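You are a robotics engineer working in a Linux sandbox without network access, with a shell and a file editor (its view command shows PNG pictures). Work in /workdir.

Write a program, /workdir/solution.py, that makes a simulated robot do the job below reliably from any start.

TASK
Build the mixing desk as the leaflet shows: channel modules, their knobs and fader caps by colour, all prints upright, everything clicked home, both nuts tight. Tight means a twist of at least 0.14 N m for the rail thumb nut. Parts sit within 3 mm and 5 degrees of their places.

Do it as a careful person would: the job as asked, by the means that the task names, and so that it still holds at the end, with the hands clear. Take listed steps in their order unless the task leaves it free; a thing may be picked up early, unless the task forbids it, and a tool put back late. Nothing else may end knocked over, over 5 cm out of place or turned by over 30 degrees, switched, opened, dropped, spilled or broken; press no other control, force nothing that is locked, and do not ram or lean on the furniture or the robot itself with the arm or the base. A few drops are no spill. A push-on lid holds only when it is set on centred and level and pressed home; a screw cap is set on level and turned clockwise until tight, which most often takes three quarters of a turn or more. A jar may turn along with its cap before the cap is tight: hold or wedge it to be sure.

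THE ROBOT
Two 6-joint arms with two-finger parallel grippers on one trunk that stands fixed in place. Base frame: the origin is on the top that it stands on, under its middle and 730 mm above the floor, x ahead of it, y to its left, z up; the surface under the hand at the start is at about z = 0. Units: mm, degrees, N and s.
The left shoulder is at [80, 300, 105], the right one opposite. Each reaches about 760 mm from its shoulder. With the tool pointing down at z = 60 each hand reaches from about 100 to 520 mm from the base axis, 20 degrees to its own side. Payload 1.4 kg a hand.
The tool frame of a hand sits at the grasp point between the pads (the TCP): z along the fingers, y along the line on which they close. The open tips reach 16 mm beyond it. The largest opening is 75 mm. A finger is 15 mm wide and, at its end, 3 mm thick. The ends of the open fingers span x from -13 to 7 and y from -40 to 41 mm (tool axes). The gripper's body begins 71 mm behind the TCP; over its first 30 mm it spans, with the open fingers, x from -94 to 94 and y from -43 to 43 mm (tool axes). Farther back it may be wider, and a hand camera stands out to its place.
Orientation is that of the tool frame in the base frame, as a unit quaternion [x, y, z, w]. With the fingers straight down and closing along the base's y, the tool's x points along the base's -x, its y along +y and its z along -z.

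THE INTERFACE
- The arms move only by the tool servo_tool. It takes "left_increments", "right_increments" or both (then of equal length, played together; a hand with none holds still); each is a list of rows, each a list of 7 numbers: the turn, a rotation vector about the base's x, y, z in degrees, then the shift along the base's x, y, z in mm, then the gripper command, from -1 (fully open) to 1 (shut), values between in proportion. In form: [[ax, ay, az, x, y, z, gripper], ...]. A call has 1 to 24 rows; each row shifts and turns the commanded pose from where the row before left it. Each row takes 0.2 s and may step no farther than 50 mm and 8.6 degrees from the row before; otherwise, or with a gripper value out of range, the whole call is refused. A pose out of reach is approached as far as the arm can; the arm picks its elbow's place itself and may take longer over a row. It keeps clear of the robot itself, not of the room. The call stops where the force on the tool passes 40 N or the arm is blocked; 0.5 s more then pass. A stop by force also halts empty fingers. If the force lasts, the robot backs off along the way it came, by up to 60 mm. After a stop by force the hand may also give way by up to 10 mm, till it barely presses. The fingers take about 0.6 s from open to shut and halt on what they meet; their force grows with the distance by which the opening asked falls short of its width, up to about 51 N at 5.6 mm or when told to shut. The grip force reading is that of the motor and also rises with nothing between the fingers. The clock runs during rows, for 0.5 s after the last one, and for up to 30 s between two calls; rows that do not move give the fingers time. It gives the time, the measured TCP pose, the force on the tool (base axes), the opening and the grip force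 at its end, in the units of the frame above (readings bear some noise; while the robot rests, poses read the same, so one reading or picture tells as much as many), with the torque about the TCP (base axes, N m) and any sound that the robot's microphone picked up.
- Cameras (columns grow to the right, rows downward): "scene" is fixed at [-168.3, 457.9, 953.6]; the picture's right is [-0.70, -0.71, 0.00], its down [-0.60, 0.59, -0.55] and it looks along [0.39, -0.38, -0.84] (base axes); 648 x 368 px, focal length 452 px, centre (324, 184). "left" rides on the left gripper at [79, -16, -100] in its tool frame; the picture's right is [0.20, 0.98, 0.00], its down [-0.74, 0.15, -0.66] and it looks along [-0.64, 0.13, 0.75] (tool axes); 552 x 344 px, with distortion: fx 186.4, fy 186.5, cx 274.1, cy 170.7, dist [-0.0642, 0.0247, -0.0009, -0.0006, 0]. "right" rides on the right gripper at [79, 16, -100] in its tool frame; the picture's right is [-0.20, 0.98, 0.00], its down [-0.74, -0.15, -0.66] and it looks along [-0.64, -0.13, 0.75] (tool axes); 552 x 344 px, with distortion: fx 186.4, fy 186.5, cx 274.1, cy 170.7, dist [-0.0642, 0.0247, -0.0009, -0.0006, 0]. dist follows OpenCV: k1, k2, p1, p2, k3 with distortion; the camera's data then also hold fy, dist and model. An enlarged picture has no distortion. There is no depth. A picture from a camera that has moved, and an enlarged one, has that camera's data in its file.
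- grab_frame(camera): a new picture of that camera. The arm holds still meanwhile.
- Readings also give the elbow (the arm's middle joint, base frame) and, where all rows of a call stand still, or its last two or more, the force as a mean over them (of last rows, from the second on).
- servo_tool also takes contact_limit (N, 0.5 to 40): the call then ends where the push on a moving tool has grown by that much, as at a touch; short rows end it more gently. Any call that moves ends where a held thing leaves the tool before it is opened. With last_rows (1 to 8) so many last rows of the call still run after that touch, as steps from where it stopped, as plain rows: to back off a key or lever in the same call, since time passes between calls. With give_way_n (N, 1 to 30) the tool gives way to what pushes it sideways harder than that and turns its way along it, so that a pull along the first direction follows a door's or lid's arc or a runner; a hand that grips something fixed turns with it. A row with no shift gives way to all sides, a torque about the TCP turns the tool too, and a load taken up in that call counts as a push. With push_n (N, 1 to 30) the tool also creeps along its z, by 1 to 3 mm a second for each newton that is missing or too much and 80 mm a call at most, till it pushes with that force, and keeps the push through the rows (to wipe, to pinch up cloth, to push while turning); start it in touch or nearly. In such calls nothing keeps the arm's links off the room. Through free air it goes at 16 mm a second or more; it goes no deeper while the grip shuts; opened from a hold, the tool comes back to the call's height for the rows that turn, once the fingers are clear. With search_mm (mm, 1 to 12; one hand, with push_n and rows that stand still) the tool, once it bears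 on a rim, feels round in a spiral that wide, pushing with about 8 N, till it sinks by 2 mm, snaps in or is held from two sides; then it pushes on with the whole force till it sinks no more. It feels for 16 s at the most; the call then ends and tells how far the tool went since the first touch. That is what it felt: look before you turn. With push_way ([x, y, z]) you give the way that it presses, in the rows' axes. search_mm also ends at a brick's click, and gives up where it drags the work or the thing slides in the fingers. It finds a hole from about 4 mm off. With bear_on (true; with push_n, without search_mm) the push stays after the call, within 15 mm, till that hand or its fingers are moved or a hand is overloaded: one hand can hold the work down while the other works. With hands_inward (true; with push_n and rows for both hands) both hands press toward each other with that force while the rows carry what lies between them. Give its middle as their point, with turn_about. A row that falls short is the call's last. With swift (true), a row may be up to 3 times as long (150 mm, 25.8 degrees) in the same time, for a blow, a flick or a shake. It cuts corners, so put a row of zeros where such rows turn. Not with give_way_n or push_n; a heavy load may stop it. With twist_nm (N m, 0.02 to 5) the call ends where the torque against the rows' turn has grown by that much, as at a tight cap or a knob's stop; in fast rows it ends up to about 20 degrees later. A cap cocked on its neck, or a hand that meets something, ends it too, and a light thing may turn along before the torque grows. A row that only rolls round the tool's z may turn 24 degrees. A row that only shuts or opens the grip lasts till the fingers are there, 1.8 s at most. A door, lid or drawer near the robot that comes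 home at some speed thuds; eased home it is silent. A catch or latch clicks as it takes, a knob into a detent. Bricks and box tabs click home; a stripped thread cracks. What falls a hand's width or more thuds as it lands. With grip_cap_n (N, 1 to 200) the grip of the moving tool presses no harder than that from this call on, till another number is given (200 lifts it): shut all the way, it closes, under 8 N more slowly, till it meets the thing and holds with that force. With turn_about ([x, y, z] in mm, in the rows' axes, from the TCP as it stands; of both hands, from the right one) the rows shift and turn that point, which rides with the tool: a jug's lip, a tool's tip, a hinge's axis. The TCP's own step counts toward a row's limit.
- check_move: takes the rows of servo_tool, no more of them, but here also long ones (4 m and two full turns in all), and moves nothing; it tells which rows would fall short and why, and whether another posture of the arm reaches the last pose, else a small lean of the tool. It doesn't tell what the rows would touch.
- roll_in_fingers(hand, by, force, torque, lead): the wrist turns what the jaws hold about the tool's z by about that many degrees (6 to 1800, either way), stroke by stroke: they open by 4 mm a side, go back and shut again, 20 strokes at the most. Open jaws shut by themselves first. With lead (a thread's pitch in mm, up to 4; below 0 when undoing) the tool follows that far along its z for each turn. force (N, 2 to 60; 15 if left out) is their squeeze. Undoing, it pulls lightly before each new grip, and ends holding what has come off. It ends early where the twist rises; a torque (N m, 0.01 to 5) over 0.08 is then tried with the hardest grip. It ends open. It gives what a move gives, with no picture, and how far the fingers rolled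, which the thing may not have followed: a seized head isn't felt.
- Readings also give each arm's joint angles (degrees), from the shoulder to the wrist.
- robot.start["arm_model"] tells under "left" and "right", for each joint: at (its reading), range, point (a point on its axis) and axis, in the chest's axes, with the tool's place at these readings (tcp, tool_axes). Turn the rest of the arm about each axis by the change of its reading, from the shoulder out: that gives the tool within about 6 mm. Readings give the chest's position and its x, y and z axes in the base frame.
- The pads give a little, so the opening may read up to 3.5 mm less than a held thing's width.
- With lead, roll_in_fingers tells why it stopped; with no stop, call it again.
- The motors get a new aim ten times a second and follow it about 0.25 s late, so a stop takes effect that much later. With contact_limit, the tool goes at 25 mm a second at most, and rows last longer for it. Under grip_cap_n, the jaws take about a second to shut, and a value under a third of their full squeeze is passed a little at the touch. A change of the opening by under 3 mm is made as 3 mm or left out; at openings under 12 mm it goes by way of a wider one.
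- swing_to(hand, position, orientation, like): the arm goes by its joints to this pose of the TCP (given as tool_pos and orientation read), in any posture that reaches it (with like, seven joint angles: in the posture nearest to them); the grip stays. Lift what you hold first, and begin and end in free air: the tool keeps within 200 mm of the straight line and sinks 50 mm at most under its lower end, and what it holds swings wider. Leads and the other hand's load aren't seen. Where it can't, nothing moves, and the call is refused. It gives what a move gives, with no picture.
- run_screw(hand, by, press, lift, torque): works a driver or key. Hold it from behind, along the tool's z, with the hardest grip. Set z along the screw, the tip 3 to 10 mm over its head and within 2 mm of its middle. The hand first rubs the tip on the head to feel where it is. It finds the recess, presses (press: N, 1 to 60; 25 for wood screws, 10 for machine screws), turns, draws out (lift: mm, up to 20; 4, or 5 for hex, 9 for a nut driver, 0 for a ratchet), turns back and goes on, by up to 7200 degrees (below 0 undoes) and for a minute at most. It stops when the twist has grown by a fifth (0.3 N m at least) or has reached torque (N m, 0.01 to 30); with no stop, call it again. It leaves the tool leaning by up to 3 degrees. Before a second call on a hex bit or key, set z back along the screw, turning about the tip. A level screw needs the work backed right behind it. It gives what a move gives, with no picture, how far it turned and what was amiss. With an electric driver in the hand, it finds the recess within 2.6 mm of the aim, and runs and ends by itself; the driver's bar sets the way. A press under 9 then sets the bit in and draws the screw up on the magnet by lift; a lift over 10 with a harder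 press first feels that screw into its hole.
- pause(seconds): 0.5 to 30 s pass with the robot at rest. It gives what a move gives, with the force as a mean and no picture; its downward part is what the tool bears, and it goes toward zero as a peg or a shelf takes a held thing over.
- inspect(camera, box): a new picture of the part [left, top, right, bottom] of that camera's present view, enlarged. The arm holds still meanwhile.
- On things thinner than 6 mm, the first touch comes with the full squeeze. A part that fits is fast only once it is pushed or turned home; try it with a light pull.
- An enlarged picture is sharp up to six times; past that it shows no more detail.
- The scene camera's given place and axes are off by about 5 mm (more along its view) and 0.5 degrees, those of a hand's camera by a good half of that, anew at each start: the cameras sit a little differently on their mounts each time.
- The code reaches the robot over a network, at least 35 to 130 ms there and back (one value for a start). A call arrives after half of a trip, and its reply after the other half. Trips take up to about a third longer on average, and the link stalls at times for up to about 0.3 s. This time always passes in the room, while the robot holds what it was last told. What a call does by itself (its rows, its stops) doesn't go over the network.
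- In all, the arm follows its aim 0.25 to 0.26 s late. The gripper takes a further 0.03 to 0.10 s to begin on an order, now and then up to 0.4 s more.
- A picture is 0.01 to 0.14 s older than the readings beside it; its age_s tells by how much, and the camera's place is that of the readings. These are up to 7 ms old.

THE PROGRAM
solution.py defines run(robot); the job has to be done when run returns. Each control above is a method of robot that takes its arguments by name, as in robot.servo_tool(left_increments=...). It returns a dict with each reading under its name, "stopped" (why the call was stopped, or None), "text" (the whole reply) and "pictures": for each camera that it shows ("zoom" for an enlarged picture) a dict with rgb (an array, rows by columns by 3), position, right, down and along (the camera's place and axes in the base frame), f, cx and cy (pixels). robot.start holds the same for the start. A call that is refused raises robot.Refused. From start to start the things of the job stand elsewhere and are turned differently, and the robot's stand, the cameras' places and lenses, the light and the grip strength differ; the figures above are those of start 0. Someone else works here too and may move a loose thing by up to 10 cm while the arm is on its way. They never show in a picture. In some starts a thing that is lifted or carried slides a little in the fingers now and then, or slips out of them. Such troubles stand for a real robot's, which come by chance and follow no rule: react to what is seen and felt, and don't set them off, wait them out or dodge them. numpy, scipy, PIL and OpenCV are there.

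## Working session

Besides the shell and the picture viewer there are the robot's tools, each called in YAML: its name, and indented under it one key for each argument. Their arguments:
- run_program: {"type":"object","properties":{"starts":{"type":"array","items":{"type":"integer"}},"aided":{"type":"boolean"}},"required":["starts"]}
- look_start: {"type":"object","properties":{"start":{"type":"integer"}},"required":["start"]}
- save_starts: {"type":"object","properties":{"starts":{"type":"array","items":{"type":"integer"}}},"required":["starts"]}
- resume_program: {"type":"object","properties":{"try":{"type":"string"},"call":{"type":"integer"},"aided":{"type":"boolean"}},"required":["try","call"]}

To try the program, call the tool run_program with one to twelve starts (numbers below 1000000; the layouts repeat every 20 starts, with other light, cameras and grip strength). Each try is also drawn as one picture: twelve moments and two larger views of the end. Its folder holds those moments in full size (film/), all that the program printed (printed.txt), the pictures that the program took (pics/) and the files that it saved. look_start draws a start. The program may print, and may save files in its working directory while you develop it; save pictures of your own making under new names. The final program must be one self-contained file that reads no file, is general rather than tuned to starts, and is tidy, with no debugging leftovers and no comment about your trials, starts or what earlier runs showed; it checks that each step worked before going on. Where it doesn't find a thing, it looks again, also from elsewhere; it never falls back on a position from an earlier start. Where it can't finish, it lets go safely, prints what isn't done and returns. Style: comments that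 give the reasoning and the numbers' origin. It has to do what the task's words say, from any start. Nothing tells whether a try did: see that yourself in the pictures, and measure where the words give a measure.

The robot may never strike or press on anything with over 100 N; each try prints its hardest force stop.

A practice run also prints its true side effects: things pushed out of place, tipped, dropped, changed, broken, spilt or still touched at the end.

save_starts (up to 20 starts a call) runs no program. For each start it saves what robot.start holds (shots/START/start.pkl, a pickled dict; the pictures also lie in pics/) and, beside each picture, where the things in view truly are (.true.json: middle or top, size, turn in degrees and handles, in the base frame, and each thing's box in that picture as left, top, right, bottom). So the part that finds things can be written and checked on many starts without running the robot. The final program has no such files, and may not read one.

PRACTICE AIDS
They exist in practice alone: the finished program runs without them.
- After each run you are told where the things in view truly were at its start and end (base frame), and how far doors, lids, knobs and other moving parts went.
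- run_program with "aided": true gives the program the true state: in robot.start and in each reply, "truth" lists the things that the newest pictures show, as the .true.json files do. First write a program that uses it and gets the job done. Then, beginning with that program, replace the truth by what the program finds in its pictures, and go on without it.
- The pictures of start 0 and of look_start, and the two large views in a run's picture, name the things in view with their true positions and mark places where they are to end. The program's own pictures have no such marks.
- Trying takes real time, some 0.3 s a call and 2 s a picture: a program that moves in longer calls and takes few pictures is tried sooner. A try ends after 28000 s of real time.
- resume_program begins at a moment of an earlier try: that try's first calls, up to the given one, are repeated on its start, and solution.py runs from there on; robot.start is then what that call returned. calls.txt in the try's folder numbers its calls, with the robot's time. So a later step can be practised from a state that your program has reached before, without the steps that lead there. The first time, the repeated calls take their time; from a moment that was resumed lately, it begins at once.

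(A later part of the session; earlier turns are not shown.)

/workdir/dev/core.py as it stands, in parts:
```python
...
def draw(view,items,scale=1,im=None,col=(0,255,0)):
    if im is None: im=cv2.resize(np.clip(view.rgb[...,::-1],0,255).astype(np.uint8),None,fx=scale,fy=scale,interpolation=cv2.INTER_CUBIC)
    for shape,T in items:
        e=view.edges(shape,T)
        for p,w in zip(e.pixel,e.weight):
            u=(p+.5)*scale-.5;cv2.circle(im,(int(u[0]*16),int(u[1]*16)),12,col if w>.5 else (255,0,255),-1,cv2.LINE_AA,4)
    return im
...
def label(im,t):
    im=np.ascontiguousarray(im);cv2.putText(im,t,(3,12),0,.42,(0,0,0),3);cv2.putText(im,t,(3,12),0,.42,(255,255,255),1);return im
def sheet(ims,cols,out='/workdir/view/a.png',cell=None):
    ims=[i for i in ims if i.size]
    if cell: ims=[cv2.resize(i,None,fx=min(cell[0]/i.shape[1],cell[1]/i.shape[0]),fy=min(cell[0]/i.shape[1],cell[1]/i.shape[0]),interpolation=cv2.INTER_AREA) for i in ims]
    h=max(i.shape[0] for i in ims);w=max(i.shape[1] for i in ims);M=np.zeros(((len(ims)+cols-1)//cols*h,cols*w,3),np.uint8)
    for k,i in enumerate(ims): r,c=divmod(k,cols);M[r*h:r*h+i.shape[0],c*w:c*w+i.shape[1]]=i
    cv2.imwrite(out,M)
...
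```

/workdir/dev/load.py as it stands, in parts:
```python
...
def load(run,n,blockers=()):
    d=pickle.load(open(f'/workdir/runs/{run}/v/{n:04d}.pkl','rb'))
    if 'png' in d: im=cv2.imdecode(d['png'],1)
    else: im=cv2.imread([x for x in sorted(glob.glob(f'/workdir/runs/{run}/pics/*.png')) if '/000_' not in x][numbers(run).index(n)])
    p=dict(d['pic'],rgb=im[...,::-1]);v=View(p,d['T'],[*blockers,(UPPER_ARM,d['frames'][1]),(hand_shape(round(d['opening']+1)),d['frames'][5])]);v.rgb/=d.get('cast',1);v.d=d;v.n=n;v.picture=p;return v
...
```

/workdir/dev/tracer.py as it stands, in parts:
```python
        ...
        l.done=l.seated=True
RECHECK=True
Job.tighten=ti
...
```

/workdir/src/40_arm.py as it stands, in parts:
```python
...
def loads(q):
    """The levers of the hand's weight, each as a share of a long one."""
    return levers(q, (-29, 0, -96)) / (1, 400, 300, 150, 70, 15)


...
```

```bash
cd /workdir; cp -r src bak_030; ls runs/030_start120 runs/030_start120/film; for r in runs/030_*; do echo -n "$r: "; awk '/RECHECK/{f=1} f&&/choose/{exit} f' $r/log.txt | grep "wind\|STOP" | cut -c1-120 | tr '\n' '|' | cut -c1-330; echo; done; grep -l BUG runs/030_*/log.txt
```

```text
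runs/030_start120:
calls.txt
film
film.png
loads.pkl
log.txt
pics
printed.txt
s
solution.py
trail.pkl
v

runs/030_start120/film:
00_0s.png
01_55s.png
02_105s.png
03_181s.png
04_286s.png
05_453s.png
06_631s.png
07_821s.png
08_1009s.png
09_1250s.png
10_1538s.png
11_1814s.png
runs/030_start120: [ 1715 c518] STOPPED stopped in row 3 (left hand): the torque grew by the amount asked; the commanded pose is now the me|[ 1727 c520]   wind True step 2 20 T 0.33 F [-1.2 -0.6  0. ] open 19.2|

runs/030_start121: [ 1969 c538] STOPPED stopped in row 4 (left hand): the torque grew by the amount asked; the commanded pose is now the me|[ 1976 c539]   wind True step 2 12 T 0.35 F [ 0.5 -2.1  0.9] open 19.0|

runs/030_start122: [ 2065 c596] STOPPED stopped in row 3 (left hand): the torque grew by the amount asked; the commanded pose is now the me|[ 2086 c599]   wind True step 3 12 T 0.44 F [-0.3 -0.5  0.6] open 19.2|

runs/030_start125: [ 1688 c484] STOPPED stopped in row 3 (left hand): the torque grew by the amount asked; the commanded pose is now the me|[ 1703 c487]   wind True step 3 20 T 0.42 F [ 0.6 -1.4  2. ] open 19.2|

runs/030_start127: [ 1723 c496] STOPPED stopped in row 3 (left hand): the torque grew by the amount asked; the commanded pose is now the me|[ 1738 c498]   wind True step 2 21 T 0.32 F [-0.5 -0.8  1. ] open 19.0|

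runs/030_start130: [ 1924 c498] STOPPED stopped in row 3 (right hand): the torque grew by the amount asked; the commanded pose is now the m|[ 1951 c502]   wind True step 4 16 T 0.33 F [ 0.5 -0.2  4. ] open 20.0|

runs/030_start132: [ 1519 c414] STOPPED stopped in row 4 (left hand): the torque grew by the amount asked; the commanded pose is now the me|[ 1539 c417]   wind True step 4 21 T 0.37 F [-0.9 -1.8 -0.7] open 19.0|

runs/030_start134: [ 2104 c603] STOPPED stopped in row 3 (right hand): the torque grew by the amount asked; the commanded pose is now the m|[ 2112 c604]   wind True step 1 20 T 0.33 F [-0.7 -1.2 -0.7] open 19.1|

runs/030_start135: [ 2053 c575] STOPPED stopped in row 3 (left hand): the torque grew by the amount asked; the commanded pose is now the me|[ 2070 c578]   wind True step 3 14 T 0.33 F [-0.2 -0.5  0.9] open 19.2|

runs/030_start136: [ 1710 c515] STOPPED stopped in row 4 (left hand): the torque grew by the amount asked; the commanded pose is now the me|[ 1730 c518]   wind True step 4 13 T 0.35 F [ 0.4 -0.5  0.1] open 19.0|

runs/030_start137: [ 1705 c473] STOPPED stopped in row 4 (left hand): the torque grew by the amount asked; the commanded pose is now the me|[ 1726 c476]   wind True step 4 21 T 0.33 F [-1.1  0.8  0.8] open 19.0|

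runs/030_start139: [ 1567 c482] STOPPED stopped in row 3 (left hand): the torque grew by the amount asked; the commanded pose is now the me|[ 1580 c484]   wind True step 2 14 T 0.36 F [-1.5  1.   2.7] open 18.9|
```

View /workdir/runs/030_start120/film.png

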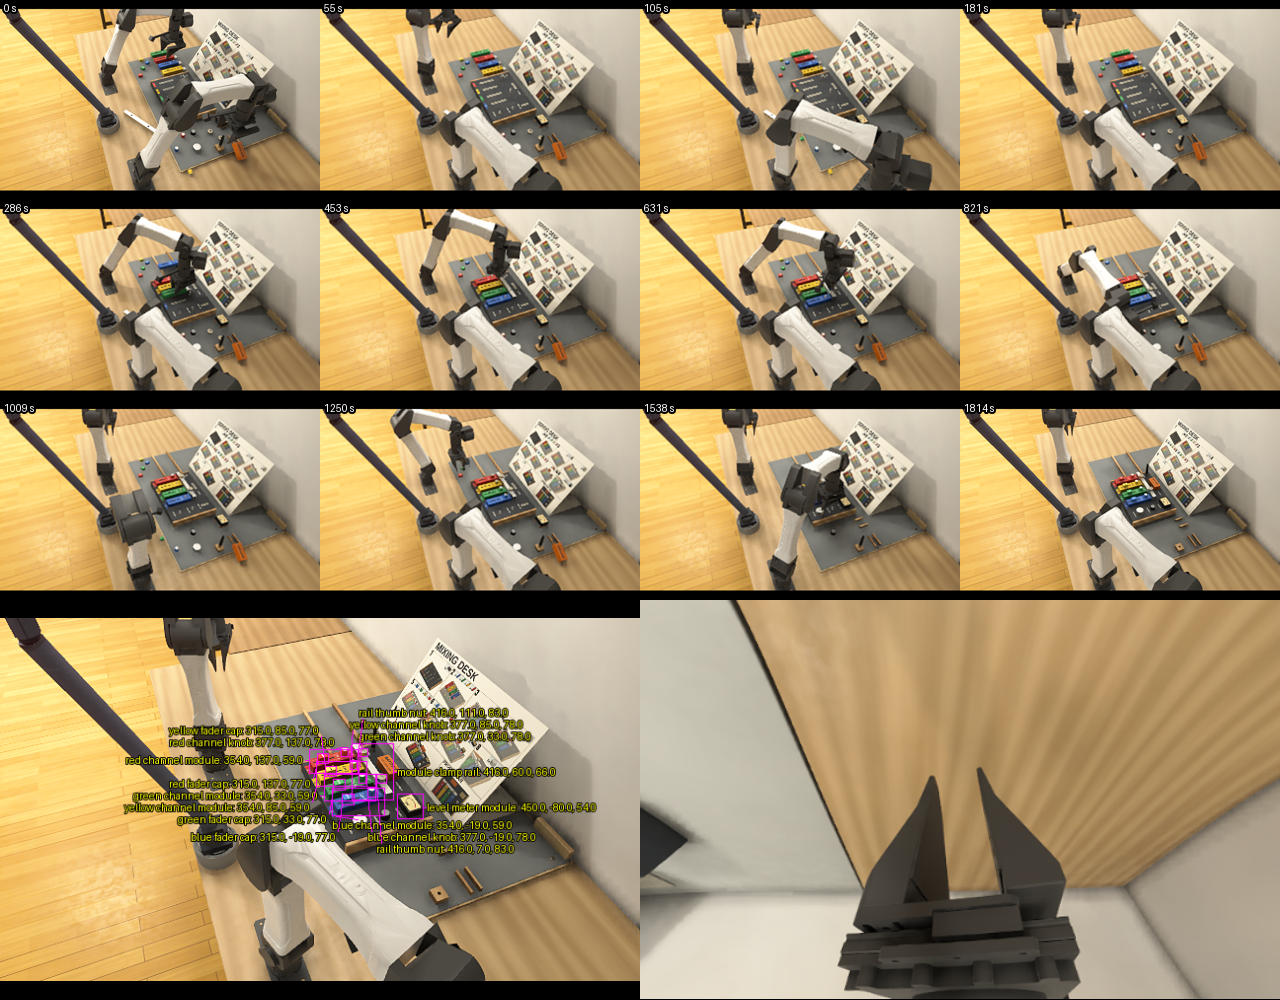

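```bash
cd /workdir; sed -i 's/^RECHECK=True/RECHECK=False/' dev/tracer.py; cat dev/core.py | head -60; cat dev/hook.py; python - <<'E'
import cv2,glob,numpy as np
ims=[]
for r in sorted(glob.glob('runs/030_*')):
    f=sorted(glob.glob(r+'/film/*.png'))[-1];im=cv2.imread(f);ims.append(im);print(r,im.shape)
E
```

```text
import glob,pickle,time,sys,json,os
for f in sorted(glob.glob('/workdir/src/*.py')): exec(compile(open(f).read(),f,'exec'))
np.set_printoptions(suppress=True,linewidth=200,precision=2)
cv2.setNumThreads(1)
def draw(view,items,scale=1,im=None,col=(0,255,0)):
    if im is None: im=cv2.resize(np.clip(view.rgb[...,::-1],0,255).astype(np.uint8),None,fx=scale,fy=scale,interpolation=cv2.INTER_CUBIC)
    for shape,T in items:
        e=view.edges(shape,T)
        for p,w in zip(e.pixel,e.weight):
            u=(p+.5)*scale-.5;cv2.circle(im,(int(u[0]*16),int(u[1]*16)),12,col if w>.5 else (255,0,255),-1,cv2.LINE_AA,4)
    return im
def crop(im,view,shape,T,scale,pad=15,size=None):
    uv=view.project(apply(T,shape.corners))*scale;a=np.maximum(uv.min(0)-pad,0).astype(int);b=np.minimum(uv.max(0)+pad,im.shape[1::-1]).astype(int)
    return im[a[1]:b[1],a[0]:b[0]]
def label(im,t):
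    im=np.ascontiguousarray(im);cv2.putText(im,t,(3,12),0,.42,(0,0,0),3);cv2.putText(im,t,(3,12),0,.42,(255,255,255),1);return im
def sheet(ims,cols,out='/workdir/view/a.png',cell=None):
    ims=[i for i in ims if i.size]
    if cell: ims=[cv2.resize(i,None,fx=min(cell[0]/i.shape[1],cell[1]/i.shape[0]),fy=min(cell[0]/i.shape[1],cell[1]/i.shape[0]),interpolation=cv2.INTER_AREA) for i in ims]
    h=max(i.shape[0] for i in ims);w=max(i.shape[1] for i in ims);M=np.zeros(((len(ims)+cols-1)//cols*h,cols*w,3),np.uint8)
    for k,i in enumerate(ims): r,c=divmod(k,cols);M[r*h:r*h+i.shape[0],c*w:c*w+i.shape[1]]=i
    cv2.imwrite(out,M)
def truth(s):
    out={}
    for f in glob.glob(f'/workdir/shots/{s%20}/pics/*.true.json'):
        for t in json.load(open(f))['things']: out[(t['name'],tuple(t['centre']))]=t
    return list(out.values())
def desk_true(s):
    b=[t for t in truth(s) if t['name']=='blue channel module'][0]['centre'];return at(b[0]-51,b[1]-261,48)
def pfit(build,P,keys,sets,spread,iters=4,reach=(4,3,2,2),quiet=False):
    """sets: list of [view, T]; fits params and poses"""
    from scipy.spatial import cKDTree
    P=dict(P)
    for it in range(iters):
        S=build(P);dS=[build({**P,k:P[k]+1e-3}) for k in keys];H=np.eye(len(keys))*.05;g=np.zeros(len(keys));sc=[]
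        for st in sets:
            v=st[0];f=fit([(S,st[1])],v,spread,rough=it==0);sc.append(f.score)
            e=v.edges(S,f.T)
            if len(e.pixel)<3: continue
            o,c=nearest_edges(v,e,reach[min(it,len(reach)-1)]);loc=apply(inv(f.T),e.points)
            idx=cKDTree(S.points+S.soft[:,None]*S.out).query(loc)[1]
            B=np.stack([dot(((d.points+d.soft[:,None]*d.out-S.points-S.soft[:,None]*S.out)[idx]*1e3)@f.T[:3,:3].T,e.gain) if len(d.points)==len(S.points) else 0*o for d in dS],1)
            A=slopes(e,apply(f.T,S.centre))@spread;r=o;W=e.weight*c/(1+(o/1.5)**2)
            K=np.linalg.solve((A.T*W)@A+np.eye(6)*2,(A.T*W)@np.c_[B,r]);M=np.c_[B,r];N=(M.T*W)@M-((A.T*W)@M).T@K
            H+=N[:-1,:-1];g+=N[:-1,-1];st[1]=f.T
        d=np.linalg.solve(H,g)
        for k,x in zip(keys,d):P[k]+=float(np.clip(x,-1,1))
    sd=np.sqrt(np.diag(np.linalg.inv(H)))
    if not quiet: print(' '.join(f'{k}={P[k]:.2f}({s:.2f})' for k,s in zip(keys,sd)));print('scores',np.array(sc))
    return P
"""dev layer: logs pictures with their model poses"""
import core,pickle,time,os
from core import *
T0=time.time()
LOG=open('log.txt','a',buffering=1)
def log(*a): print(f'[{time.time()-T0:5.0f} c{Proxy.n}]',*a,file=LOG)
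class Proxy:
    n=0;truth=None
    def __init__(s,r): s._r=r;s.start=r.start;s.Refused=r.Refused;s.last=r.start
    def __getattr__(s,k):
        f=getattr(s._r,k)
        def g(**kw):
            r=f(**kw);Proxy.n+=1
            if 'left_tool_pos' in r: s.last=r
            Proxy.truth=r.get('truth')
            if r.get('stopped'): log('STOPPED',r['stopped'])
            for l in r['text'].splitlines():
                if l.startswith('heard'): log(l)
            return r
        return g
os.makedirs('v',exist_ok=True)
_init=View.__init__
def init(s,picture,T,blockers=()): _init(s,picture,T,blockers);s.picture=picture
View.__init__=init
_look=Arm.look
def look(s,*a,**k):
    v=_look(s,*a,**k);v.n=Proxy.n;v.truth=Proxy.truth
    pickle.dump(dict(truth=v.truth,png=cv2.imencode('.png',v.picture['rgb'][...,::-1])[1],pic={k:x for k,x in v.picture.items() if k!='rgb'},T=v.T,q=s.q,arm=s.name,opening=s.opening,errors=s.errors,cast=s.cast,stand=s.stand,mount=s.mount,frames=s.frames(s.q)),open(f'v/{v.n:04d}.pkl','wb'))
    return v
Arm.look=look
TRAIL=open('trail.pkl','ab')
_play=Arm.play
def play(s,path,*a,**k):
    a0=s.aim
    try: _play(s,path,*a,**k)
    finally: pickle.dump(('play',Proxy.n,s.name,a0,s.aim,s.q,s.force,s.torque,s.opening),TRAIL);TRAIL.flush()
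Arm.play=play
runs/030_start120 (400, 640, 3)
runs/030_start121 (400, 640, 3)
runs/030_start122 (400, 640, 3)
runs/030_start125 (400, 640, 3)
runs/030_start127 (400, 640, 3)
runs/030_start130 (400, 640, 3)
runs/030_start132 (400, 640, 3)
runs/030_start134 (400, 640, 3)
runs/030_start135 (400, 640, 3)
runs/030_start136 (400, 640, 3)
runs/030_start137 (400, 640, 3)
runs/030_start139 (400, 640, 3)
```

```bash
cd /workdir; cat src/50_bench.py
```

```text
# --------------------------------------------------------------------------
# The work place: finding the desk, calibrating against it, choosing views
# --------------------------------------------------------------------------

DESK, FURNITURE = desk_shape(), board_shape()
# The desk's dark grey top shows each camera's colour cast.
DESK_TOP, DESK_GREY = 10.0 * np.mgrid[-9:10, -13:14, :1].reshape(3, -1).T, (62, 65, 70)
# The leaflet on its easel, and the wall behind the board.
BACKDROP = Shape([Solid(rectangle((165.5, 344), (-184, 237), BOARD),
                        rectangle((307, 344), (-184, 237), 229)),
                  box((344, 400), (-900, 900), (TABLE, 700))], pitch=2000)
# From an arm's foot: its plate and waist, and what it takes up when it is parked.
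PEDESTAL = Shape([box((-36, 42), (-104, 104), (-115, -97)), drum((52, 52), (-115, 45), sides=12)],
                 pitch=400)
PARKED = Shape([box((-60, 340), (-60, 60), (-115, 380))], pitch=800)
PARKING = 70
# From the base frame: the mast between the arms.
MAST = Shape([drum((58, 58), (-10, 40), sides=12), drum((46, 46), (40, 90), sides=12),
              drum((32, 32), (90, 700), sides=12)], pitch=800)


def spot_desk(view, top):
    """A rough pose of the desk, whose top lies at about that height.

    The picture is laid flat and matched with the light marks on the desk. An
    uncalibrated camera is off by some degrees, so its lean is searched too.
    """
    cell, half = 2.5, 180
    bright = np.clip(view.rgb.max(-1), 0, 255).astype(np.uint8)
    marks = np.clip(bright - cv2.medianBlur(bright, 21).astype(np.float32), 0, 60)
    grid = cell * np.moveaxis(np.mgrid[-half:half, -half:half, :1][..., 0], 0, -1)
    ahead = view.eye + 200 * view.T[:3, 2]
    patterns = {}
    for yaw in range(-20, 21, 4):
        pattern = np.zeros((104, 124), np.float32)
        for mark in (m for m in DESK.marks if m.light >= 0):
            ring = apply(turn(Z, yaw), mark.outline)[:, 1::-1] / cell + (62, 52)
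            cv2.fillPoly(pattern, [np.rint(16 * ring).astype(np.int32)], 0.6 + 0.4 * mark.light,
                         shift=4)
        patterns[yaw] = cv2.GaussianBlur(pattern, (0, 0), 1.2)
    # Some grain keeps blank stretches from matching by chance.
    grain = np.random.default_rng(0).uniform(0, 8, grid.shape[:2]).astype(np.float32)
    guesses = []
    for pitch, roll, rise in itertools.product((-3.5, 0, 3.5), (-3.5, 0, 3.5), (-14, 0, 14)):
        plane = nudge(np.array([pitch, roll, 0, 0, 0, rise]), view.eye) @ at(ahead[:2], top)
        pixels = view.project(apply(plane, grid)).astype(np.float32)
        flat = cv2.GaussianBlur(cv2.remap(marks, pixels, None, cv2.INTER_LINEAR), (0, 0), 0.8)
        for yaw, pattern in patterns.items():
            _, match, _, (column, row) = cv2.minMaxLoc(
                cv2.matchTemplate(flat + grain, pattern, cv2.TM_CCOEFF_NORMED))
            guesses.append((match, plane @ at(grid[row + 52, column + 62]) @ turn(Z, yaw)))
    guesses.sort(key=lambda guess: -guess[0])
    best = max((fit([(DESK, T)], view, leeway(2, 6)) for _, T in guesses[:3]), key=merit)
    # The slots repeat, so the match may be one slot off.
    return max((fit([(DESK, best.T @ at(0, aside, 0))], view, leeway(1.5, 4), np.zeros(3))
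                for aside in (0, SLOT_PITCH, -SLOT_PITCH)), key=merit)


def good_desk(found, least=0.6):
    return found.score > least and found.length > 700


class Bench:
    """The two arms and all that is known to stand around them."""

    def __init__(self, robot, parts):
        self.arms = [Arm(robot, "left"), Arm(robot, "right")]
        self.parts, self.chance = parts, np.random.default_rng(1)
        self.fixtures, self.floor = [], None
        # The desk stands loose on its board; all is placed from where it stood at first.
        self.desk = HERE

    def in_reach(self, points):
        """Which places of the table a hand can get at."""
        feet = np.array([place(arm.stand)[:2] for arm in self.arms])
        near = norm(points[..., None, :2] - feet).min(-1) < 640
        return near & (points[..., 0] > feet[:, 0].mean() - 80) & (points[..., 0] < 315)

    def other(self, arm):
        return self.arms[arm is self.arms[0]]

    def furnish(self):
        feet = [arm.base(arm.errors) for arm in self.arms]
        mast = at((place(feet[0]) - place(feet[1])) / 2) @ feet[1]
        mast[:3, :3] = self.arms[0].stand[:3, :3]
        self.fixtures = [(DESK, self.desk), (FURNITURE, HERE), (BACKDROP, HERE),
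                         (MAST, mast @ at(-60, 0, -105)), *((PEDESTAL, F) for F in feet)]
        self.floor = Room(self.fixtures + [(p.shape, p.T) for p in self.parts if p.seated])

    def placed(self, but=None):
        return [(p.shape, p.T) for p in self.parts if p.T is not None and p is not but]

    def things(self, but=None):
        return self.fixtures + self.placed(but)

    def room(self, arm, but=None):
        """What an arm has to keep clear of while the other is parked."""
        other = self.other(arm)
        parked = other.base(other.errors) @ turn(Z, PARKING * other.sign)
        unseen = [(p.shape, p.likely) for p in self.parts if p.T is None and p.likely is not None]
        return Room([*self.placed(but), *unseen, (PARKED, parked)], self.floor)

    def parking(self, arm):
        return np.r_[PARKING * arm.sign, TUCKED[1:]]

    def parked(self, arm):
        return abs(arm.q - self.parking(arm)).max() < 3

    def park(self, arm):
        if not self.parked(arm):
            arm.travel(self.room(arm), self.parking(arm))

    def go(self, arm, goal, but=None):
        self.park(self.other(arm))
        arm.travel(self.room(arm, but), goal)

    def attempt(self, arm, goal):
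        """Go to a lookout, if a way can be found; there are always others to choose."""
        with contextlib.suppress(Setback):
            self.go(arm, goal)
            return True

    def viewpoint(self, arm, point, wish, distance, but=None):
        """The cheapest lookout that shows a point from about that far, and its cost.

        wish gives a further cost for joint angles and the places of the camera.
        """
        q = lookouts()
        C = arm.camera(q)
        local = apply(inv(C), point)
        slope = abs(local[:, :2] / np.maximum(local[:, 2:], 1) - (0, -0.1)) / (1.0, 0.6)
        steep = angle_between(place(C) - point, Z)
        cost = (slope.max(1) ** 2 + (steep / 35) ** 2 + ((norm(local) - distance) / 70) ** 2
                + abs(q - arm.q).max(1) / 150 + wish(q, place(C)) + 99 * (slope.max(1) > 1))
        best = np.argsort(cost)[:300]
        room, hand = self.room(arm, but), hand_balls(round(arm.span), arm.sign)
        above = np.r_[point[:2], max(point[2], room.height_at(point)) + 3]
        hidden = hand_shape(round(arm.span)).hides(
            apply(arm.mount, local[best]), place(arm.mount), 10)
        fine = ~hidden & room.shows(above, place(C[best]))
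        fine &= arm.clearance(room, q[best], hand) > 30
        return (cost[best][fine][0], q[best][fine][0]) if fine.any() else (np.inf, None)

    def visit(self, point, wish, distance, but=None):
        """Bring the better placed camera to look at a point; returns its arm, if any."""
        offers = []
        for arm in self.arms:
            cost, q = self.viewpoint(arm, point, wish, distance, but)
            offers.append((cost + 0.5 * self.parked(arm), q, arm))
        for _, q, arm in sorted(offers, key=lambda offer: offer[0]):
            if q is not None and self.attempt(arm, q):
                return arm

    def sweep(self, centre, size, margin):
        """Wide views that between them show a rectangle of the table, then a margin round it."""
        def outside(points):
            return norm(np.maximum(abs(points - centre)[:, :2] - np.divide(size, 2), 0))

        def whim(q, eyes):
            return self.chance.uniform(0, 1, len(q))

        cells = np.mgrid[-500:340:30, -890:900:30, :1].reshape(3, -1).T.astype(float)
        cells[:, 2] = self.floor.height_at(cells) + 8
        cells = cells[self.in_reach(cells) & (self.floor.gaps(cells, np.zeros(1)) > 15)
                      & (cells[:, 2] < 10) & (outside(cells) < margin)]
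        focus = place(min(self.arms, key=self.parked).tool)
        while len(cells):
            first = np.argmin(outside(cells) + 0.3 * norm(cells - focus))
            focus = cells[norm(cells - cells[first]) < 160].mean(0)
            arm = self.visit(focus, whim, 260)
            done = norm(cells - cells[first]) < 35
            if arm:
                view = arm.look(self.things())
                done |= view.shows_well(cells)
                yield arm, view
            cells = cells[~done]

    def find_desk(self):
        """Swing the drawn-in arms about until one sees the desk; from then on all is placed
        from it. Nothing is known yet of what stands where, so the hands go up first."""
        for arm in self.arms:
            arm.follow([arm.aim - 8 * SHOULDER, np.r_[arm.aim[0], TUCKED[1:]]])
        for waist, arm in itertools.product((-35, 0, -60, 30), self.arms):
            arm.follow([np.r_[waist * arm.sign, TUCKED[1:]]])
            desk = spot_desk(arm.look([]), -TABLE)
            arm.follow([self.parking(arm)])
            if good_desk(desk):
                yaw = rotvec(desk.T)[2]
                for each in self.arms:
                    each.stand = inv(at(place(desk.T)[:2], -TABLE) @ turn(Z, yaw)) @ each.foot
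                return self.furnish()
        raise Setback("the desk is not to be seen")

    def calibrate(self, arm):
        """Look at the desk in postures that differ as much as they can."""
        def novelty(q, eyes):
            apart = [norm((q - known) / (40, 25, 25, 25, 20, 60)) for known, *_ in arm.sightings]
            return self.chance.uniform(0, 1, len(q)) - 1.5 * np.min(apart or [0], 0)

        greys = []
        for _ in range(16):
            _, q = self.viewpoint(arm, np.zeros(3), novelty, 260)
            if q is None or not self.attempt(arm, q):
                continue
            view = arm.look(self.placed(), np.zeros(3), 150)
            desk = (fit([(DESK, HERE)], view, arm.spread(), np.zeros(3)) if arm.sightings
                    else spot_desk(view, 0))
            # Enlarged, the bare desk shows over 0.8 of its edges, and a false fit under 0.7.
            if arm.sightings and not good_desk(desk, 0.74):
                desk = spot_desk(view, 0)
            if good_desk(desk, 0.74):
                # Once more from close by, so that the first guess does not pull on it.
                arm.learn(view, fit([(DESK, desk.T)], view, leeway(1, 3), np.zeros(3), False))
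                greys.append(np.median(view.paint(apply(desk.T, DESK_TOP)), 0))
            if len(arm.sightings) >= 8:
                tint = np.median(unit(np.array(greys) / DESK_GREY), 0)
                arm.cast = tint / tint.mean()
                return self.furnish()
        raise Setback(f"the {arm.name} arm could not be calibrated")

    def fit_desk(self, view, spread, guess=HERE):
        """Fit the desk with the parts whose cards have clicked into it. The pose returned is
        the move by which they seem to lie off their places."""
        items, others = [(DESK, guess @ self.desk)], []
        for part in self.parts:
            if part.done and part.carded:
                items.append((part.shape, guess @ part.seat))
            elif part.T is not None:
                others.append((part.shape, guess @ part.T if part.seated else part.T))
        found = fit(items, view.behind(others), spread, np.zeros(3))
        return found._replace(T=found.T @ inv(self.desk))

    def check_desk(self):
        """See whether the desk has been shifted, by up to 12 cm, and take its seats along."""
        middle = place(self.desk)
        arm = self.visit(middle, lambda q, eyes: 0, 260)
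        if not arm:
            return
        view, spread = arm.look([], middle, 200), leeway((0.5, 0.5, 5), (10, 10, 2))
        found = self.fit_desk(view, spread)
        if not good_desk(found, 0.7):
            shifts = 24.0 * np.mgrid[-5:6, -5:6, :1].reshape(3, -1).T
            found = max((self.fit_desk(view, spread, at(s)) for s in shifts), key=merit)
        found = self.fit_desk(view, leeway(1, 4), found.T)
        step = step_of(found.T, middle) * (0, 0, 1, 1, 1, 0)
        # Anything less may as well be the calibration's error.
        if good_desk(found) and (norm(step[3:]) > 3 or abs(step[2]) > 0.7):
            move = nudge(step, middle)
            self.desk = move @ self.desk
            for part in self.parts:
                part.seat, part.T = move @ part.seat, move @ part.T if part.seated else part.T
            self.furnish()
```

```bash
cd /workdir; cat tools/show.sh; for s in 120 122 136; do echo == $s; awk '/snapshot.*aerial/{f=1} f' runs/030_start$s/log.txt | grep -v "  desk \|  load \|snapshot" | cut -c1-190 | sed 's/^\[ *[0-9]* /[/' | head -75; done
```

```text
#!/bin/bash
# show.sh RUN from to
awk -v a=$2 -v b=$3 '{n=$0; sub(/^\[ *[0-9]+ c/,"",n); n=n+0} n>=a&&n<=b' /workdir/runs/$1/log.txt | grep -v "${4:- load\|study\|snap\| desk [0-9]}" | sed 's/^\[ *[0-9]* //' | cut -c1-170
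== 120
[c1154] choose aerial right cost 6.1 lean 39 w 12.1 hold [-7.7  0.  36.2] 40
[c1156] study aerial 1156 True [  30.  -318.5   21.7] tilt 2.4 ev [254.  11.]
[c1162] SEAT aerial lean 40 q [49. 49. 50. 40.  2.  1.]
[c1164]   at [-1.1  0.5 25.9] tilt [0.2 0.2]  F [-0. -0. -0.] 
[c1167]   at [ 2.8  4.7 24.5] tilt [ 1.3 -1.4]  F [-0.  0.  8.] 
[c1169]   at [ 3.8  5.9 24.5] tilt [ 1.3 -1.1]  F [-3. -4.  8.] 
[c1171]   at [ 4.3  6.4 24.5] tilt [ 1.5 -1.3]  F [-3. -3. 10.] 
[c1174]   at [ 4.3  6.4 24.6] tilt [ 1.2 -1.3]  F [-2. -1. 14.] 
[c1176]   at [ 4.9  6.7 24.7] tilt [ 1.8 -1.6]  F [-2.  0. 17.] 
[c1178]   at [ 5.   7.1 24.8] tilt [ 2.3 -1.5]  F [-2. -0. 19.] 
[c1180]   at [ 5.1  7.4 24.6] tilt [ 1.8 -1.3]  F [-3. -0. 20.] 
[c1183]   at [ 4.5  7.4 25.1] tilt [ 2.4 -2.4]  F [-3. -0. 23.] 
[c1185]   draw_out False 14.4:8 16.4:4 side [ 6.5 10.2] F [-0.  1.]
[c1187] PRINT aerial: it is not to be seen between the fingers
[c1189]   draw_out False 0.4:1 0.2:-1 side [ 1.6 -0.3] F [-2. -2.]
[c1189] PUT aerial lean 41 at [ -76.7 -276.3  -27.5] tilt 82.0
[c1198]   touch False -2.7:0 -5.4:1 -7.8:1 -11.0:1 -12.5:-0 -13.5:16 side [0.6 0.9] F [-6. -0.]
[c1207] CHECK desk [0. 0. 0. 0. 0. 0.]
[c1208] SURVEY 1 aerial [-104.  -257.8  -32.9]
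[c1223] study aerial 1223 True [ -91.6 -264.7  -33.2] tilt 91.8 ev [145.  30.]
[c1226] study aerial 1226 True [ -91.1 -265.2  -32.5] tilt 91.4 ev [283.  48.]
[c1226] choose aerial left cost 9.8 lean 51 w 12.1 hold [ 2.8 10.6 40. ] 40
[c1230] study aerial 1230 True [ -95.5 -261.3  -29.5] tilt 90.5 ev [387.  68.]
[c1237] SEAT aerial lean 40 q [ -0.  28.  92.  55.  41. -91.]
[c1240]   at [ 1.8  1.3 22.4] tilt [0.2 0.1]  F [-1.  0.  0.] 
[c1242]   at [ 0.2  0.9 17. ] tilt [0.2 0.5]  F [ 1. -0.  1.] 
[c1250]   touch False -1.5:3 -2.2:4 -2.6:5 -3.3:5 -4.3:5 -4.7:5 -5.0:7 side [-0.5 -4. ] F [-0.  1.]
[c1252]   press False -3.2:10 -4.0:13 side [-0.6  2.3] F [ 2. -1.]
[c1254]   SLID aerial [-1.2 -5.4 -0.8 -7.7  0.9  7. ] up [ 0.7 -0.  -0.7]
[c1254]   at [-1.5 -5.8 -1. ] tilt [2.9 1.2]  F [ 2. -1. 13.] 
[c1260] STOPPED stopped in row 2 (left hand): the arm was blocked; the commanded pose is now the measured one
[c1260]   press False -0.8:14 -2.0:20 -4.7:21 -7.0:25 -11.0:29 side [-0.8 -4.7] F [-1.  4.]
[c1260] PRINT aerial: stopped in row 2 (left hand): the arm was blocked; the commanded pose is now the measured one
[c1270]   draw_out False -0.9:7 -1.2:8 0.6:4 2.4:2 4.0:-2 8.3:-0 14.6:-0 20.3:-1 26.0:-1 28.1:-1 side [-3.1  6.5] F [ 0. -0.]
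[c1270] PUT aerial lean 45 at [-26.4 473.5 -41. ] tilt 90.0
[c1275]   touch False -1.9:0 -3.3:3 -4.3:6 side [ 1.  -0.6] F [-1.  1.]
[c1285] CHECK desk [0. 0. 0. 0. 0. 0.]
[c1286] SURVEY 1 aerial [-52.5 490.  -41.9]
[c1305] study aerial 1305 True [-54.7 494.1 -43. ] tilt 91.5 ev [132.  21.]
[c1307] study aerial 1307 True [-53.2 492.8 -41.8] tilt 92.5 ev [279.  35.]
[c1309] study aerial 1309 True [-54.4 493.6 -43.3] tilt 91.3 ev [406.  55.]
[c1309] choose aerial left cost 11.4 lean 41 w 12.1 hold [ 3.4 12.6 37.9] 50
[c1311] study aerial 1311 True [-55.8 493.6 -42.6] tilt 91.1 ev [525.  42.]
[c1316] SEAT aerial lean 49 q [  2.  32.  92.  55.  50. -87.]
[c1319]   at [ 2.2  1.9 23.8] tilt [ 0.9 -0.3]  F [1. 1. 0.] 
[c1322]   at [-0.4 -0.9 15.9] tilt [0.1 0.4]  F [0. 0. 0.] 
[c1325]   at [-0.8 -1.7 14.7] tilt [-0.1  0.3]  F [-0.  1.  0.] 
[c1327]   at [-0.6 -1.6 15.3] tilt [-0.1  0.1]  F [ 0.  1. -0.] 
[c1330]   at [ 0.1  0.1 14.6] tilt [ 0.1 -0.1]  F [-0. -0.  1.] 
[c1343]   touch False -2.5:0 -5.0:1 -5.9:1 -7.1:2 -8.0:4 -8.5:4 -9.0:5 -9.7:6 -10.3:6 -12.8:6 -13.0:5 -13.6:7 side [ 0.2 -3.7] F [-2.  1.]
[c1345]   press False -1.7:10 -3.7:12 side [-0.3  2.6] F [ 1. -0.]
[c1347]   SLID aerial [-1.5 -0.4 -1.8 -4.1  0.1  2.5] up [ 0.8 -0.  -0.6]
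[c1347]   at [-0.4 -4.7 -3.5] tilt [-3.7  2.1]  F [ 1. -0. 12.] 
[c1348] heard: snap
[c1348]   press True -3.9:14 side [-0.3  1.5] F [ 2. -1.]
[c1352] HOME aerial click
[c1353] PRINT The desk is built.
== 122
[c1023] choose aerial right cost 3.0 lean 27 w 10.8 hold [-1.6 -5.8 57.4] 30
[c1025] study aerial 1025 True [  23.9 -320.7   22.8] tilt 1.0 ev [288. 105.]
[c1025] choose aerial right cost 3.1 lean 29 w 10.8 hold [-3.  -5.2 57.4] 30
[c1027] study aerial 1027 True [  23.6 -321.9   21.1] tilt 1.3 ev [406. 163.]
[c1033] SEAT aerial lean 32 q [  53.   46.   56.   69.   30. -110.]
[c1036]   at [-0.4  2.6 24.9] tilt [0.1 0.1]  F [ 0. -0.  0.] 
[c1038]   at [-0.   1.1 17.7] tilt [ 0.1 -0.1]  F [-0. -0.  0.] 
[c1040]   at [-0.1  1.  16.9] tilt [ 0.2 -0.2]  F [-0.  2.  4.] 
[c1042]   at [ 0.   0.9 16.7] tilt [ 0.1 -0.1]  F [-2.  1.  3.] 
[c1044]   touch False -0.6:7 side [-0.3 -0.1] F [-2.  2.]
[c1046]   press False -2.9:7 -4.9:13 side [-4.5  1.1] F [1. 0.]
[c1047]   at [0.1 0.  9.4] tilt [0.8 0.2]  F [ 1.  0. 13.] 
[c1050]   draw_out False 4.3:0 4.6:2 4.8:0 side [1.4 0.6] F [1. 1.]
[c1051]   at [-0.2  0.7 14.7] tilt [ 1.2 -1.3]  F [1. 1. 0.] 
[c1053]   at [ 0.2  0.8 15.3] tilt [ 0.3 -0.3]  F [-0. -1. -2.] 
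[c1055]   at [ 0.4  0.7 15.3] tilt [0.1 0.2]  F [-1. -3. -2.] 
[c1058]   touch False -0.2:4 -1.0:7 side [-0.2 -0.1] F [-2.  1.]
[c1059]   press False -3.6:11 side [-1.6 -0.3] F [1. 2.]
[c1060]   at [ 0.2  0.  12.2] tilt [ 0.3 -0.4]  F [ 1.  2. 11.] 
[c1063]   draw_out False 2.9:3 3.0:2 3.9:1 side [ 1.8 -0.6] F [0. 2.]
[c1064]   at [ 0.2  0.5 14.5] tilt [ 0.7 -1.2]  F [0. 2. 1.] 
[c1066]   at [ 0.5  0.6 15. ] tilt [ 0.3 -0.2]  F [-0. -2. -2.] 
[c1068]   at [ 0.5  0.8 15.8] tilt [0.1 0.1]  F [-1. -2. -3.] 
[c1070]   at [ 0.5  0.7 15.6] tilt [0.1 0.1]  F [ 2.  3. -1.] 
[c1072]   at [ 0.4  0.6 15.7] tilt [ 0.5 -0.2]  F [ 3.  3. -2.] 
[c1074]   at [ 0.3  0.5 15.4] tilt [ 0.3 -0.4]  F [ 2.  4. -2.] 
[c1076]   at [ 0.3  0.4 16.5] tilt [ 0.1 -0.3]  F [ 3.  3. -1.] 
[c1083]   touch False -1.5:3 -1.6:5 -2.6:6 -2.9:5 -3.0:6 -4.3:8 side [ 0.8 -1.8] F [-3.  3.]
[c1084]   press False -2.3:11 side [-1.5 -0.2] F [-2. -1.]
[c1085]   at [ 0.2 -0.1 12. ] tilt [-0.4 -1.1]  F [-2. -1. 11.] 
[c1088]   draw_out False 2.9:2 3.0:2 4.7:-2 side [1.9 0.8] F [-1. -2.]
[c1089]   at [ 0.3  0.9 15.5] tilt [-0.4 -1.6]  F [-1. -2. -2.] 
[c1091]   at [ 0.6  0.5 15.4] tilt [ 0.2 -0.4]  F [ 0. -1. -2.] 
[c1093]   at [ 0.7  0.5 16. ] tilt [ 0.2 -0.1]  F [-0. -2. -2.] 
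[c1095]   at [ 0.8  0.4 15.8] tilt [ 0.1 -0.1]  F [ 1. -1. -2.] 
[c1097]   at [ 0.6  0.4 15.9] tilt [ 0.3 -0.3]  F [2. 2. 0.] 
[c1099]   at [ 0.5  0.4 15.7] tilt [ 0.1 -0.4]  F [ 2.  2. -1.] 
[c1101]   at [ 0.5  0.3 15.7] tilt [ 0.1 -0.3]  F [ 2.  0. -1.] 
[c1103]   at [ 0.5  0.4 16.5] tilt [-0.2 -0.1]  F [ 2. -0. -3.] 
[c1111]   touch False -1.0:3 -1.8:4 -2.8:6 -3.2:6 -3.6:6 -4.3:7 side [-0.  -1.9] F [-1.  2.]
[c1112]   press False -1.5:11 side [-0.3 -0.1] F [-2.  2.]
[c1113]   at [-0.2 -0.2 12.5] tilt [-0.2 -1.3]  F [-2.  2. 11.] 
[c1117]   draw_out False 2.5:2 2.7:-0 3.8:-2 4.7:-2 side [1.5 1.3] F [-0.  0.]
[c1118]   at [ 0.   0.8 16. ] tilt [-0.3 -1.3]  F [-0.  0. -2.] 
[c1120]   at [ 0.3  0.7 16.2] tilt [-0.  -0.4]  F [-0. -1. -1.] 
[c1122]   at [ 0.4  0.6 15.9] tilt [-0.  -0.3]  F [ 2.  2. -1.] 
[c1124]   at [ 0.3  0.7 16.1] tilt [ 0.  -0.4]  F [ 1.  3. -1.] 
[c1126]   at [ 0.3  0.7 16.1] tilt [-0.1 -0.2]  F [ 1.  1. -0.] 
[c1128]   at [ 0.4  0.6 16. ] tilt [ 0. -0.]  F [ 1.  0. -1.] 
[c1130]   at [ 0.3  0.5 16.2] tilt [ 0.2 -0. ]  F [ 0. -3. -4.] 
[c1136]   touch False -0.2:5 -1.0:5 -1.5:6 -2.2:6 -2.7:7 side [-0.8 -0.4] F [-2.  2.]
[c1137]   press False -2.4:10 side [-2.5  0.7] F [1. 3.]
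[c1138]   at [-0.2  0.3 12.7] tilt [-0.6 -1.6]  F [ 1.  3. 10.] 
[c1141]   draw_out False 3.3:-0 3.6:0 4.4:1 side [1.7 0.5] F [1. 1.]
[c1142]   at [-0.3  1.  15.4] tilt [-0.7 -2.4]  F [1. 1. 1.] 
[c1144]   at [ 0.4  0.7 15.4] tilt [-0.  -0.5]  F [1. 2. 1.] 
[c1146]   at [ 0.6  0.7 15.5] tilt [-0.  0.]  F [-1. -2. -2.] 
[c1148]   at [ 0.5  0.7 15.6] tilt [ 0.  -0.1]  F [ 2.  1. -1.] 
[c1150]   at [ 0.4  0.8 15.9] tilt [-0.  -0.2]  F [ 2. -1. -2.] 
[c1152]   at [ 0.4  0.8 16.8] tilt [-0.2  0. ]  F [ 1. -2. -3.] 
[c1156]   touch False -0.8:2 -1.6:5 -2.5:7 side [ 0.1 -2.2] F [-1.  1.]
[c1157]   press False -3.1:10 side [-1.7  0.2] F [0. 1.]
[c1158]   at [-0.2  0.1 12.7] tilt [ 0.  -1.2]  F [ 0.  1. 10.] 
[c1162]   draw_out False 3.1:1 3.3:-0 3.5:-1 3.8:-1 side [ 2.1 -0.3] F [1. 1.]
[c1163]   at [-0.2  0.8 14.7] tilt [-0.2 -1.8]  F [ 1.  1. -1.] 
[c1165]   at [ 0.2  0.7 16.4] tilt [ 0.5 -0.6]  F [-1. -2. -2.] 
[c1169]   touch False -0.8:5 -1.4:5 -2.0:7 side [-0.2 -0.3] F [-2.  3.]
[c1171]   press False -4.0:10 -4.9:14 side [-2.3  0.2] F [ 0. -0.]
[c1172]   at [ 0.6  0.3 11.5] tilt [-0.7  0. ]  F [ 0. -0. 14.] 
[c1177]   draw_out False 3.3:4 3.6:-0 4.1:-1 4.3:-3 4.6:-4 side [1.9 2. ] F [ 0. -1.]
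[c1178]   at [ 0.8  1.4 14.3] tilt [-0.6 -0.1]  F [ 0. -1. -4.] 
[c1180]   at [ 0.6  0.9 13.9] tilt [ 0.2 -0.4]  F [ 2.  3. -3.] 
[c1182]   at [ 0.4  0.7 13.6] tilt [ 0.2 -0.2]  F [ 3. -0. -7.] 
[c1184]   at [-0.5  0.4 17.9] tilt [0.4 0.1]  F [ 2.  0. -4.] 
[c1186]   at [-1.3 -0.6 21.8] tilt [-0.3 -0.6]  F [1. 1. 0.] 
== 136
[c1095] choose aerial right cost 2.7 lean 29 w 12.1 hold [-4.2 -4.2 37.4] 30
[c1097] study aerial 1097 True [  26.3 -316.6   24.8] tilt 0.6 ev [231.   1.]
[c1102] SEAT aerial lean 28 q [43. 43. 55. 54. 13. 28.]
[c1104]   at [ 1.8  2.4 24.3] tilt [-0.2 -0. ]  F [-1. -1.  0.] 
[c1106]   at [ 2.1  2.2 23. ] tilt [ 0.4 -0.8]  F [-0.  0. 10.] 
[c1108]   at [ 2.5  2.2 23. ] tilt [ 0.9 -1.3]  F [-1. -1. 14.] 
[c1110]   at [ 3.5  2.4 22.7] tilt [ 0.7 -1.1]  F [-4. -2. 17.] 
[c1112]   at [ 4.1  2.4 22.6] tilt [ 0.7 -1.1]  F [-4. -3. 22.] 
[c1114]   at [ 4.6  2.4 22.7] tilt [ 0.8 -1.4]  F [-4. -4. 25.] 
[c1116]   at [ 5.5  2.4 22.5] tilt [ 0.7 -1.6]  F [-4. -2. 25.] 
[c1118]   at [ 6.1  2.5 22.7] tilt [ 0.8 -1.5]  F [-3. -3. 28.] 
[c1120] STOPPED stopped in row 3 (right hand): the force on the tool passed its limit at 40 N (the readings are from after the stop); the commanded pose is now the measured one
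[c1120] heard: snap
[c1120] PRINT aerial: stopped in row 3 (right hand): the force on the tool passed its limit at 40 N (the readings are from after the stop); the commanded pose is now the measured one
[c1126] CHECK desk [0. 0. 0. 0. 0. 0.]
[c1127] PRINT The desk is built.
```

```bash
cd /workdir; cat dev/sh.py; awk '/snapshot.*aerial/{f=1} f' runs/030_start136/log.txt | grep  "  load " | cut -c1-150|head -8;  awk '/snapshot.*aerial/{f=1} f' runs/030_start120/log.txt | grep  "  load " | cut -c1-150|head -5; cat > dev/ld.py <<'E'
"""ld.py RUN n...: pictures with the held part as modelled then"""
from load import *
run=sys.argv[1];ns=[int(x) for x in sys.argv[2:]];L={}
f=open(f'/workdir/runs/{run}/loads.pkl','rb')
while True:
    try: r=pickle.load(f);L[r[1]]=r
    except EOFError: break
K={p.name:p for p in kit()};ims=[]
for n in ns:
    v=load(run,n);items=[]
    if n in L: items=[(K[L[n][2]].shape,L[n][5]@L[n][3])]
    im=draw(v,items,1);ims.append(label(im,str(n)))
sheet(ims,min(3,len(ims)) if len(ims)!=4 else 2,cell=(552,400))
E
ls runs/030_start136/v | tail -14 | tr '\n' ' '; cd dev; python ld.py 030_start136 1097 1101 1104 1106 1118 1126
```

```text
"""sh.py RUN n n n ... : sheet of the pictures"""
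import sys;sys.path.insert(0,'/workdir/dev')
from load import *
run=sys.argv[1];N=numbers(run);ns=[min(N,key=lambda x:abs(x-int(a))) for a in sys.argv[2:]]
ims=[label(draw(load(run,n),[]),str(n)) for n in ns]
sheet(ims,3 if len(ims)>4 else 2,cell=(460,287) if len(ims)>4 else None)
[ 3432 c1102]   load 1102 f369 0.64 202 [ 1.3 -1.7 -0.7 -1.   0.   0.5] | 0.57 214  9.9
[ 3449 c1104]   load 1104 f300 0.74 197 [ 0.  -0.4 -0.   0.1 -0.  -0.1] | 0.76 201  9.9
[ 3457 c1106]   load 1106 f300 0.74 199 [ 0.  -0.2 -0.1 -0.  -0.1  0.1] | 0.74 203  9.9
[ 3467 c1108]   load 1108 f300 0.71 199 [ 0.  -0.5 -0.   0.1 -0.1  0.1] | 0.72 201  9.9
[ 3476 c1110]   load 1110 f300 0.73 199 [ 0.1 -0.4 -0.1  0.1 -0.1  0.1] | 0.74 203  9.9
[ 3484 c1112]   load 1112 f300 0.72 199 [ 0.  -0.7 -0.1  0.  -0.1  0.2] | 0.75 199  9.9
[ 3493 c1114]   load 1114 f300 0.71 199 [ 0.1 -0.4 -0.1  0.1 -0.  -0.1] | 0.73 201  9.9
[ 3500 c1116]   load 1116 f300 0.69 197 [-0.  -0.3 -0.   0.1 -0.  -0.1] | 0.73 195  9.9
[ 3615 c1162]   load 1162 f370 0.55 171 [ 0.3  0.4 -0.3 -0.7 -0.5 -1.5] | 0.59 200  10.0
[ 3626 c1164]   load 1164 f297 0.64 175 [ 0.1 -0.8 -0.1  0.4  0.1 -0.2] | 0.67 177  10.0
[ 3632 c1166]   load 1166 f297 0.52 174 [ 0.6 -1.  -0.4  0.4  0.1  0.2] | 0.65 175 [ 0.1  7.1 -0.2  0.1  0.2 -0.6] 9.9
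[ 3634 c1167]   load 1167 f368 0.56 138 [ 0.5 -0.1 -0.5  0.4  0.2  0.2] | 0.63 147 [ 1.7 -2.9 -1.2  3.   0.8 -3.1] 9.9
[ 3640 c1169]   load 1169 f297 0.54 177 [ 0.3 -0.3 -0.2  0.2  0.1  0. ] | 0.59 184 [ 1.3 -3.  -1.   2.4  0.7 -3.2] 9.9
1077.pkl 1081.pkl 1088.pkl 1097.pkl 1102.pkl 1104.pkl 1106.pkl 1108.pkl 1110.pkl 1112.pkl 1114.pkl 1116.pkl 1118.pkl 1126.pkl Traceback (most recent call last):
  File "/workdir/dev/ld.py", line 10, in <module>
    v=load(run,n);items=[]
  File "/workdir/dev/load.py", line 4, in load
    d=pickle.load(open(f'/workdir/runs/{run}/v/{n:04d}.pkl','rb'))
                  ~~~~^^^^^^^^^^^^^^^^^^^^^^^^^^^^^^^^^^^^^^^^^^^
FileNotFoundError: [Errno 2] No such file or directory: '/workdir/runs/030_start136/v/1101.pkl'
```

```bash
cd /workdir/dev; python ld.py 030_start136 1097 1102 1104 1106 1118 1126
```

```text
(no output)
```

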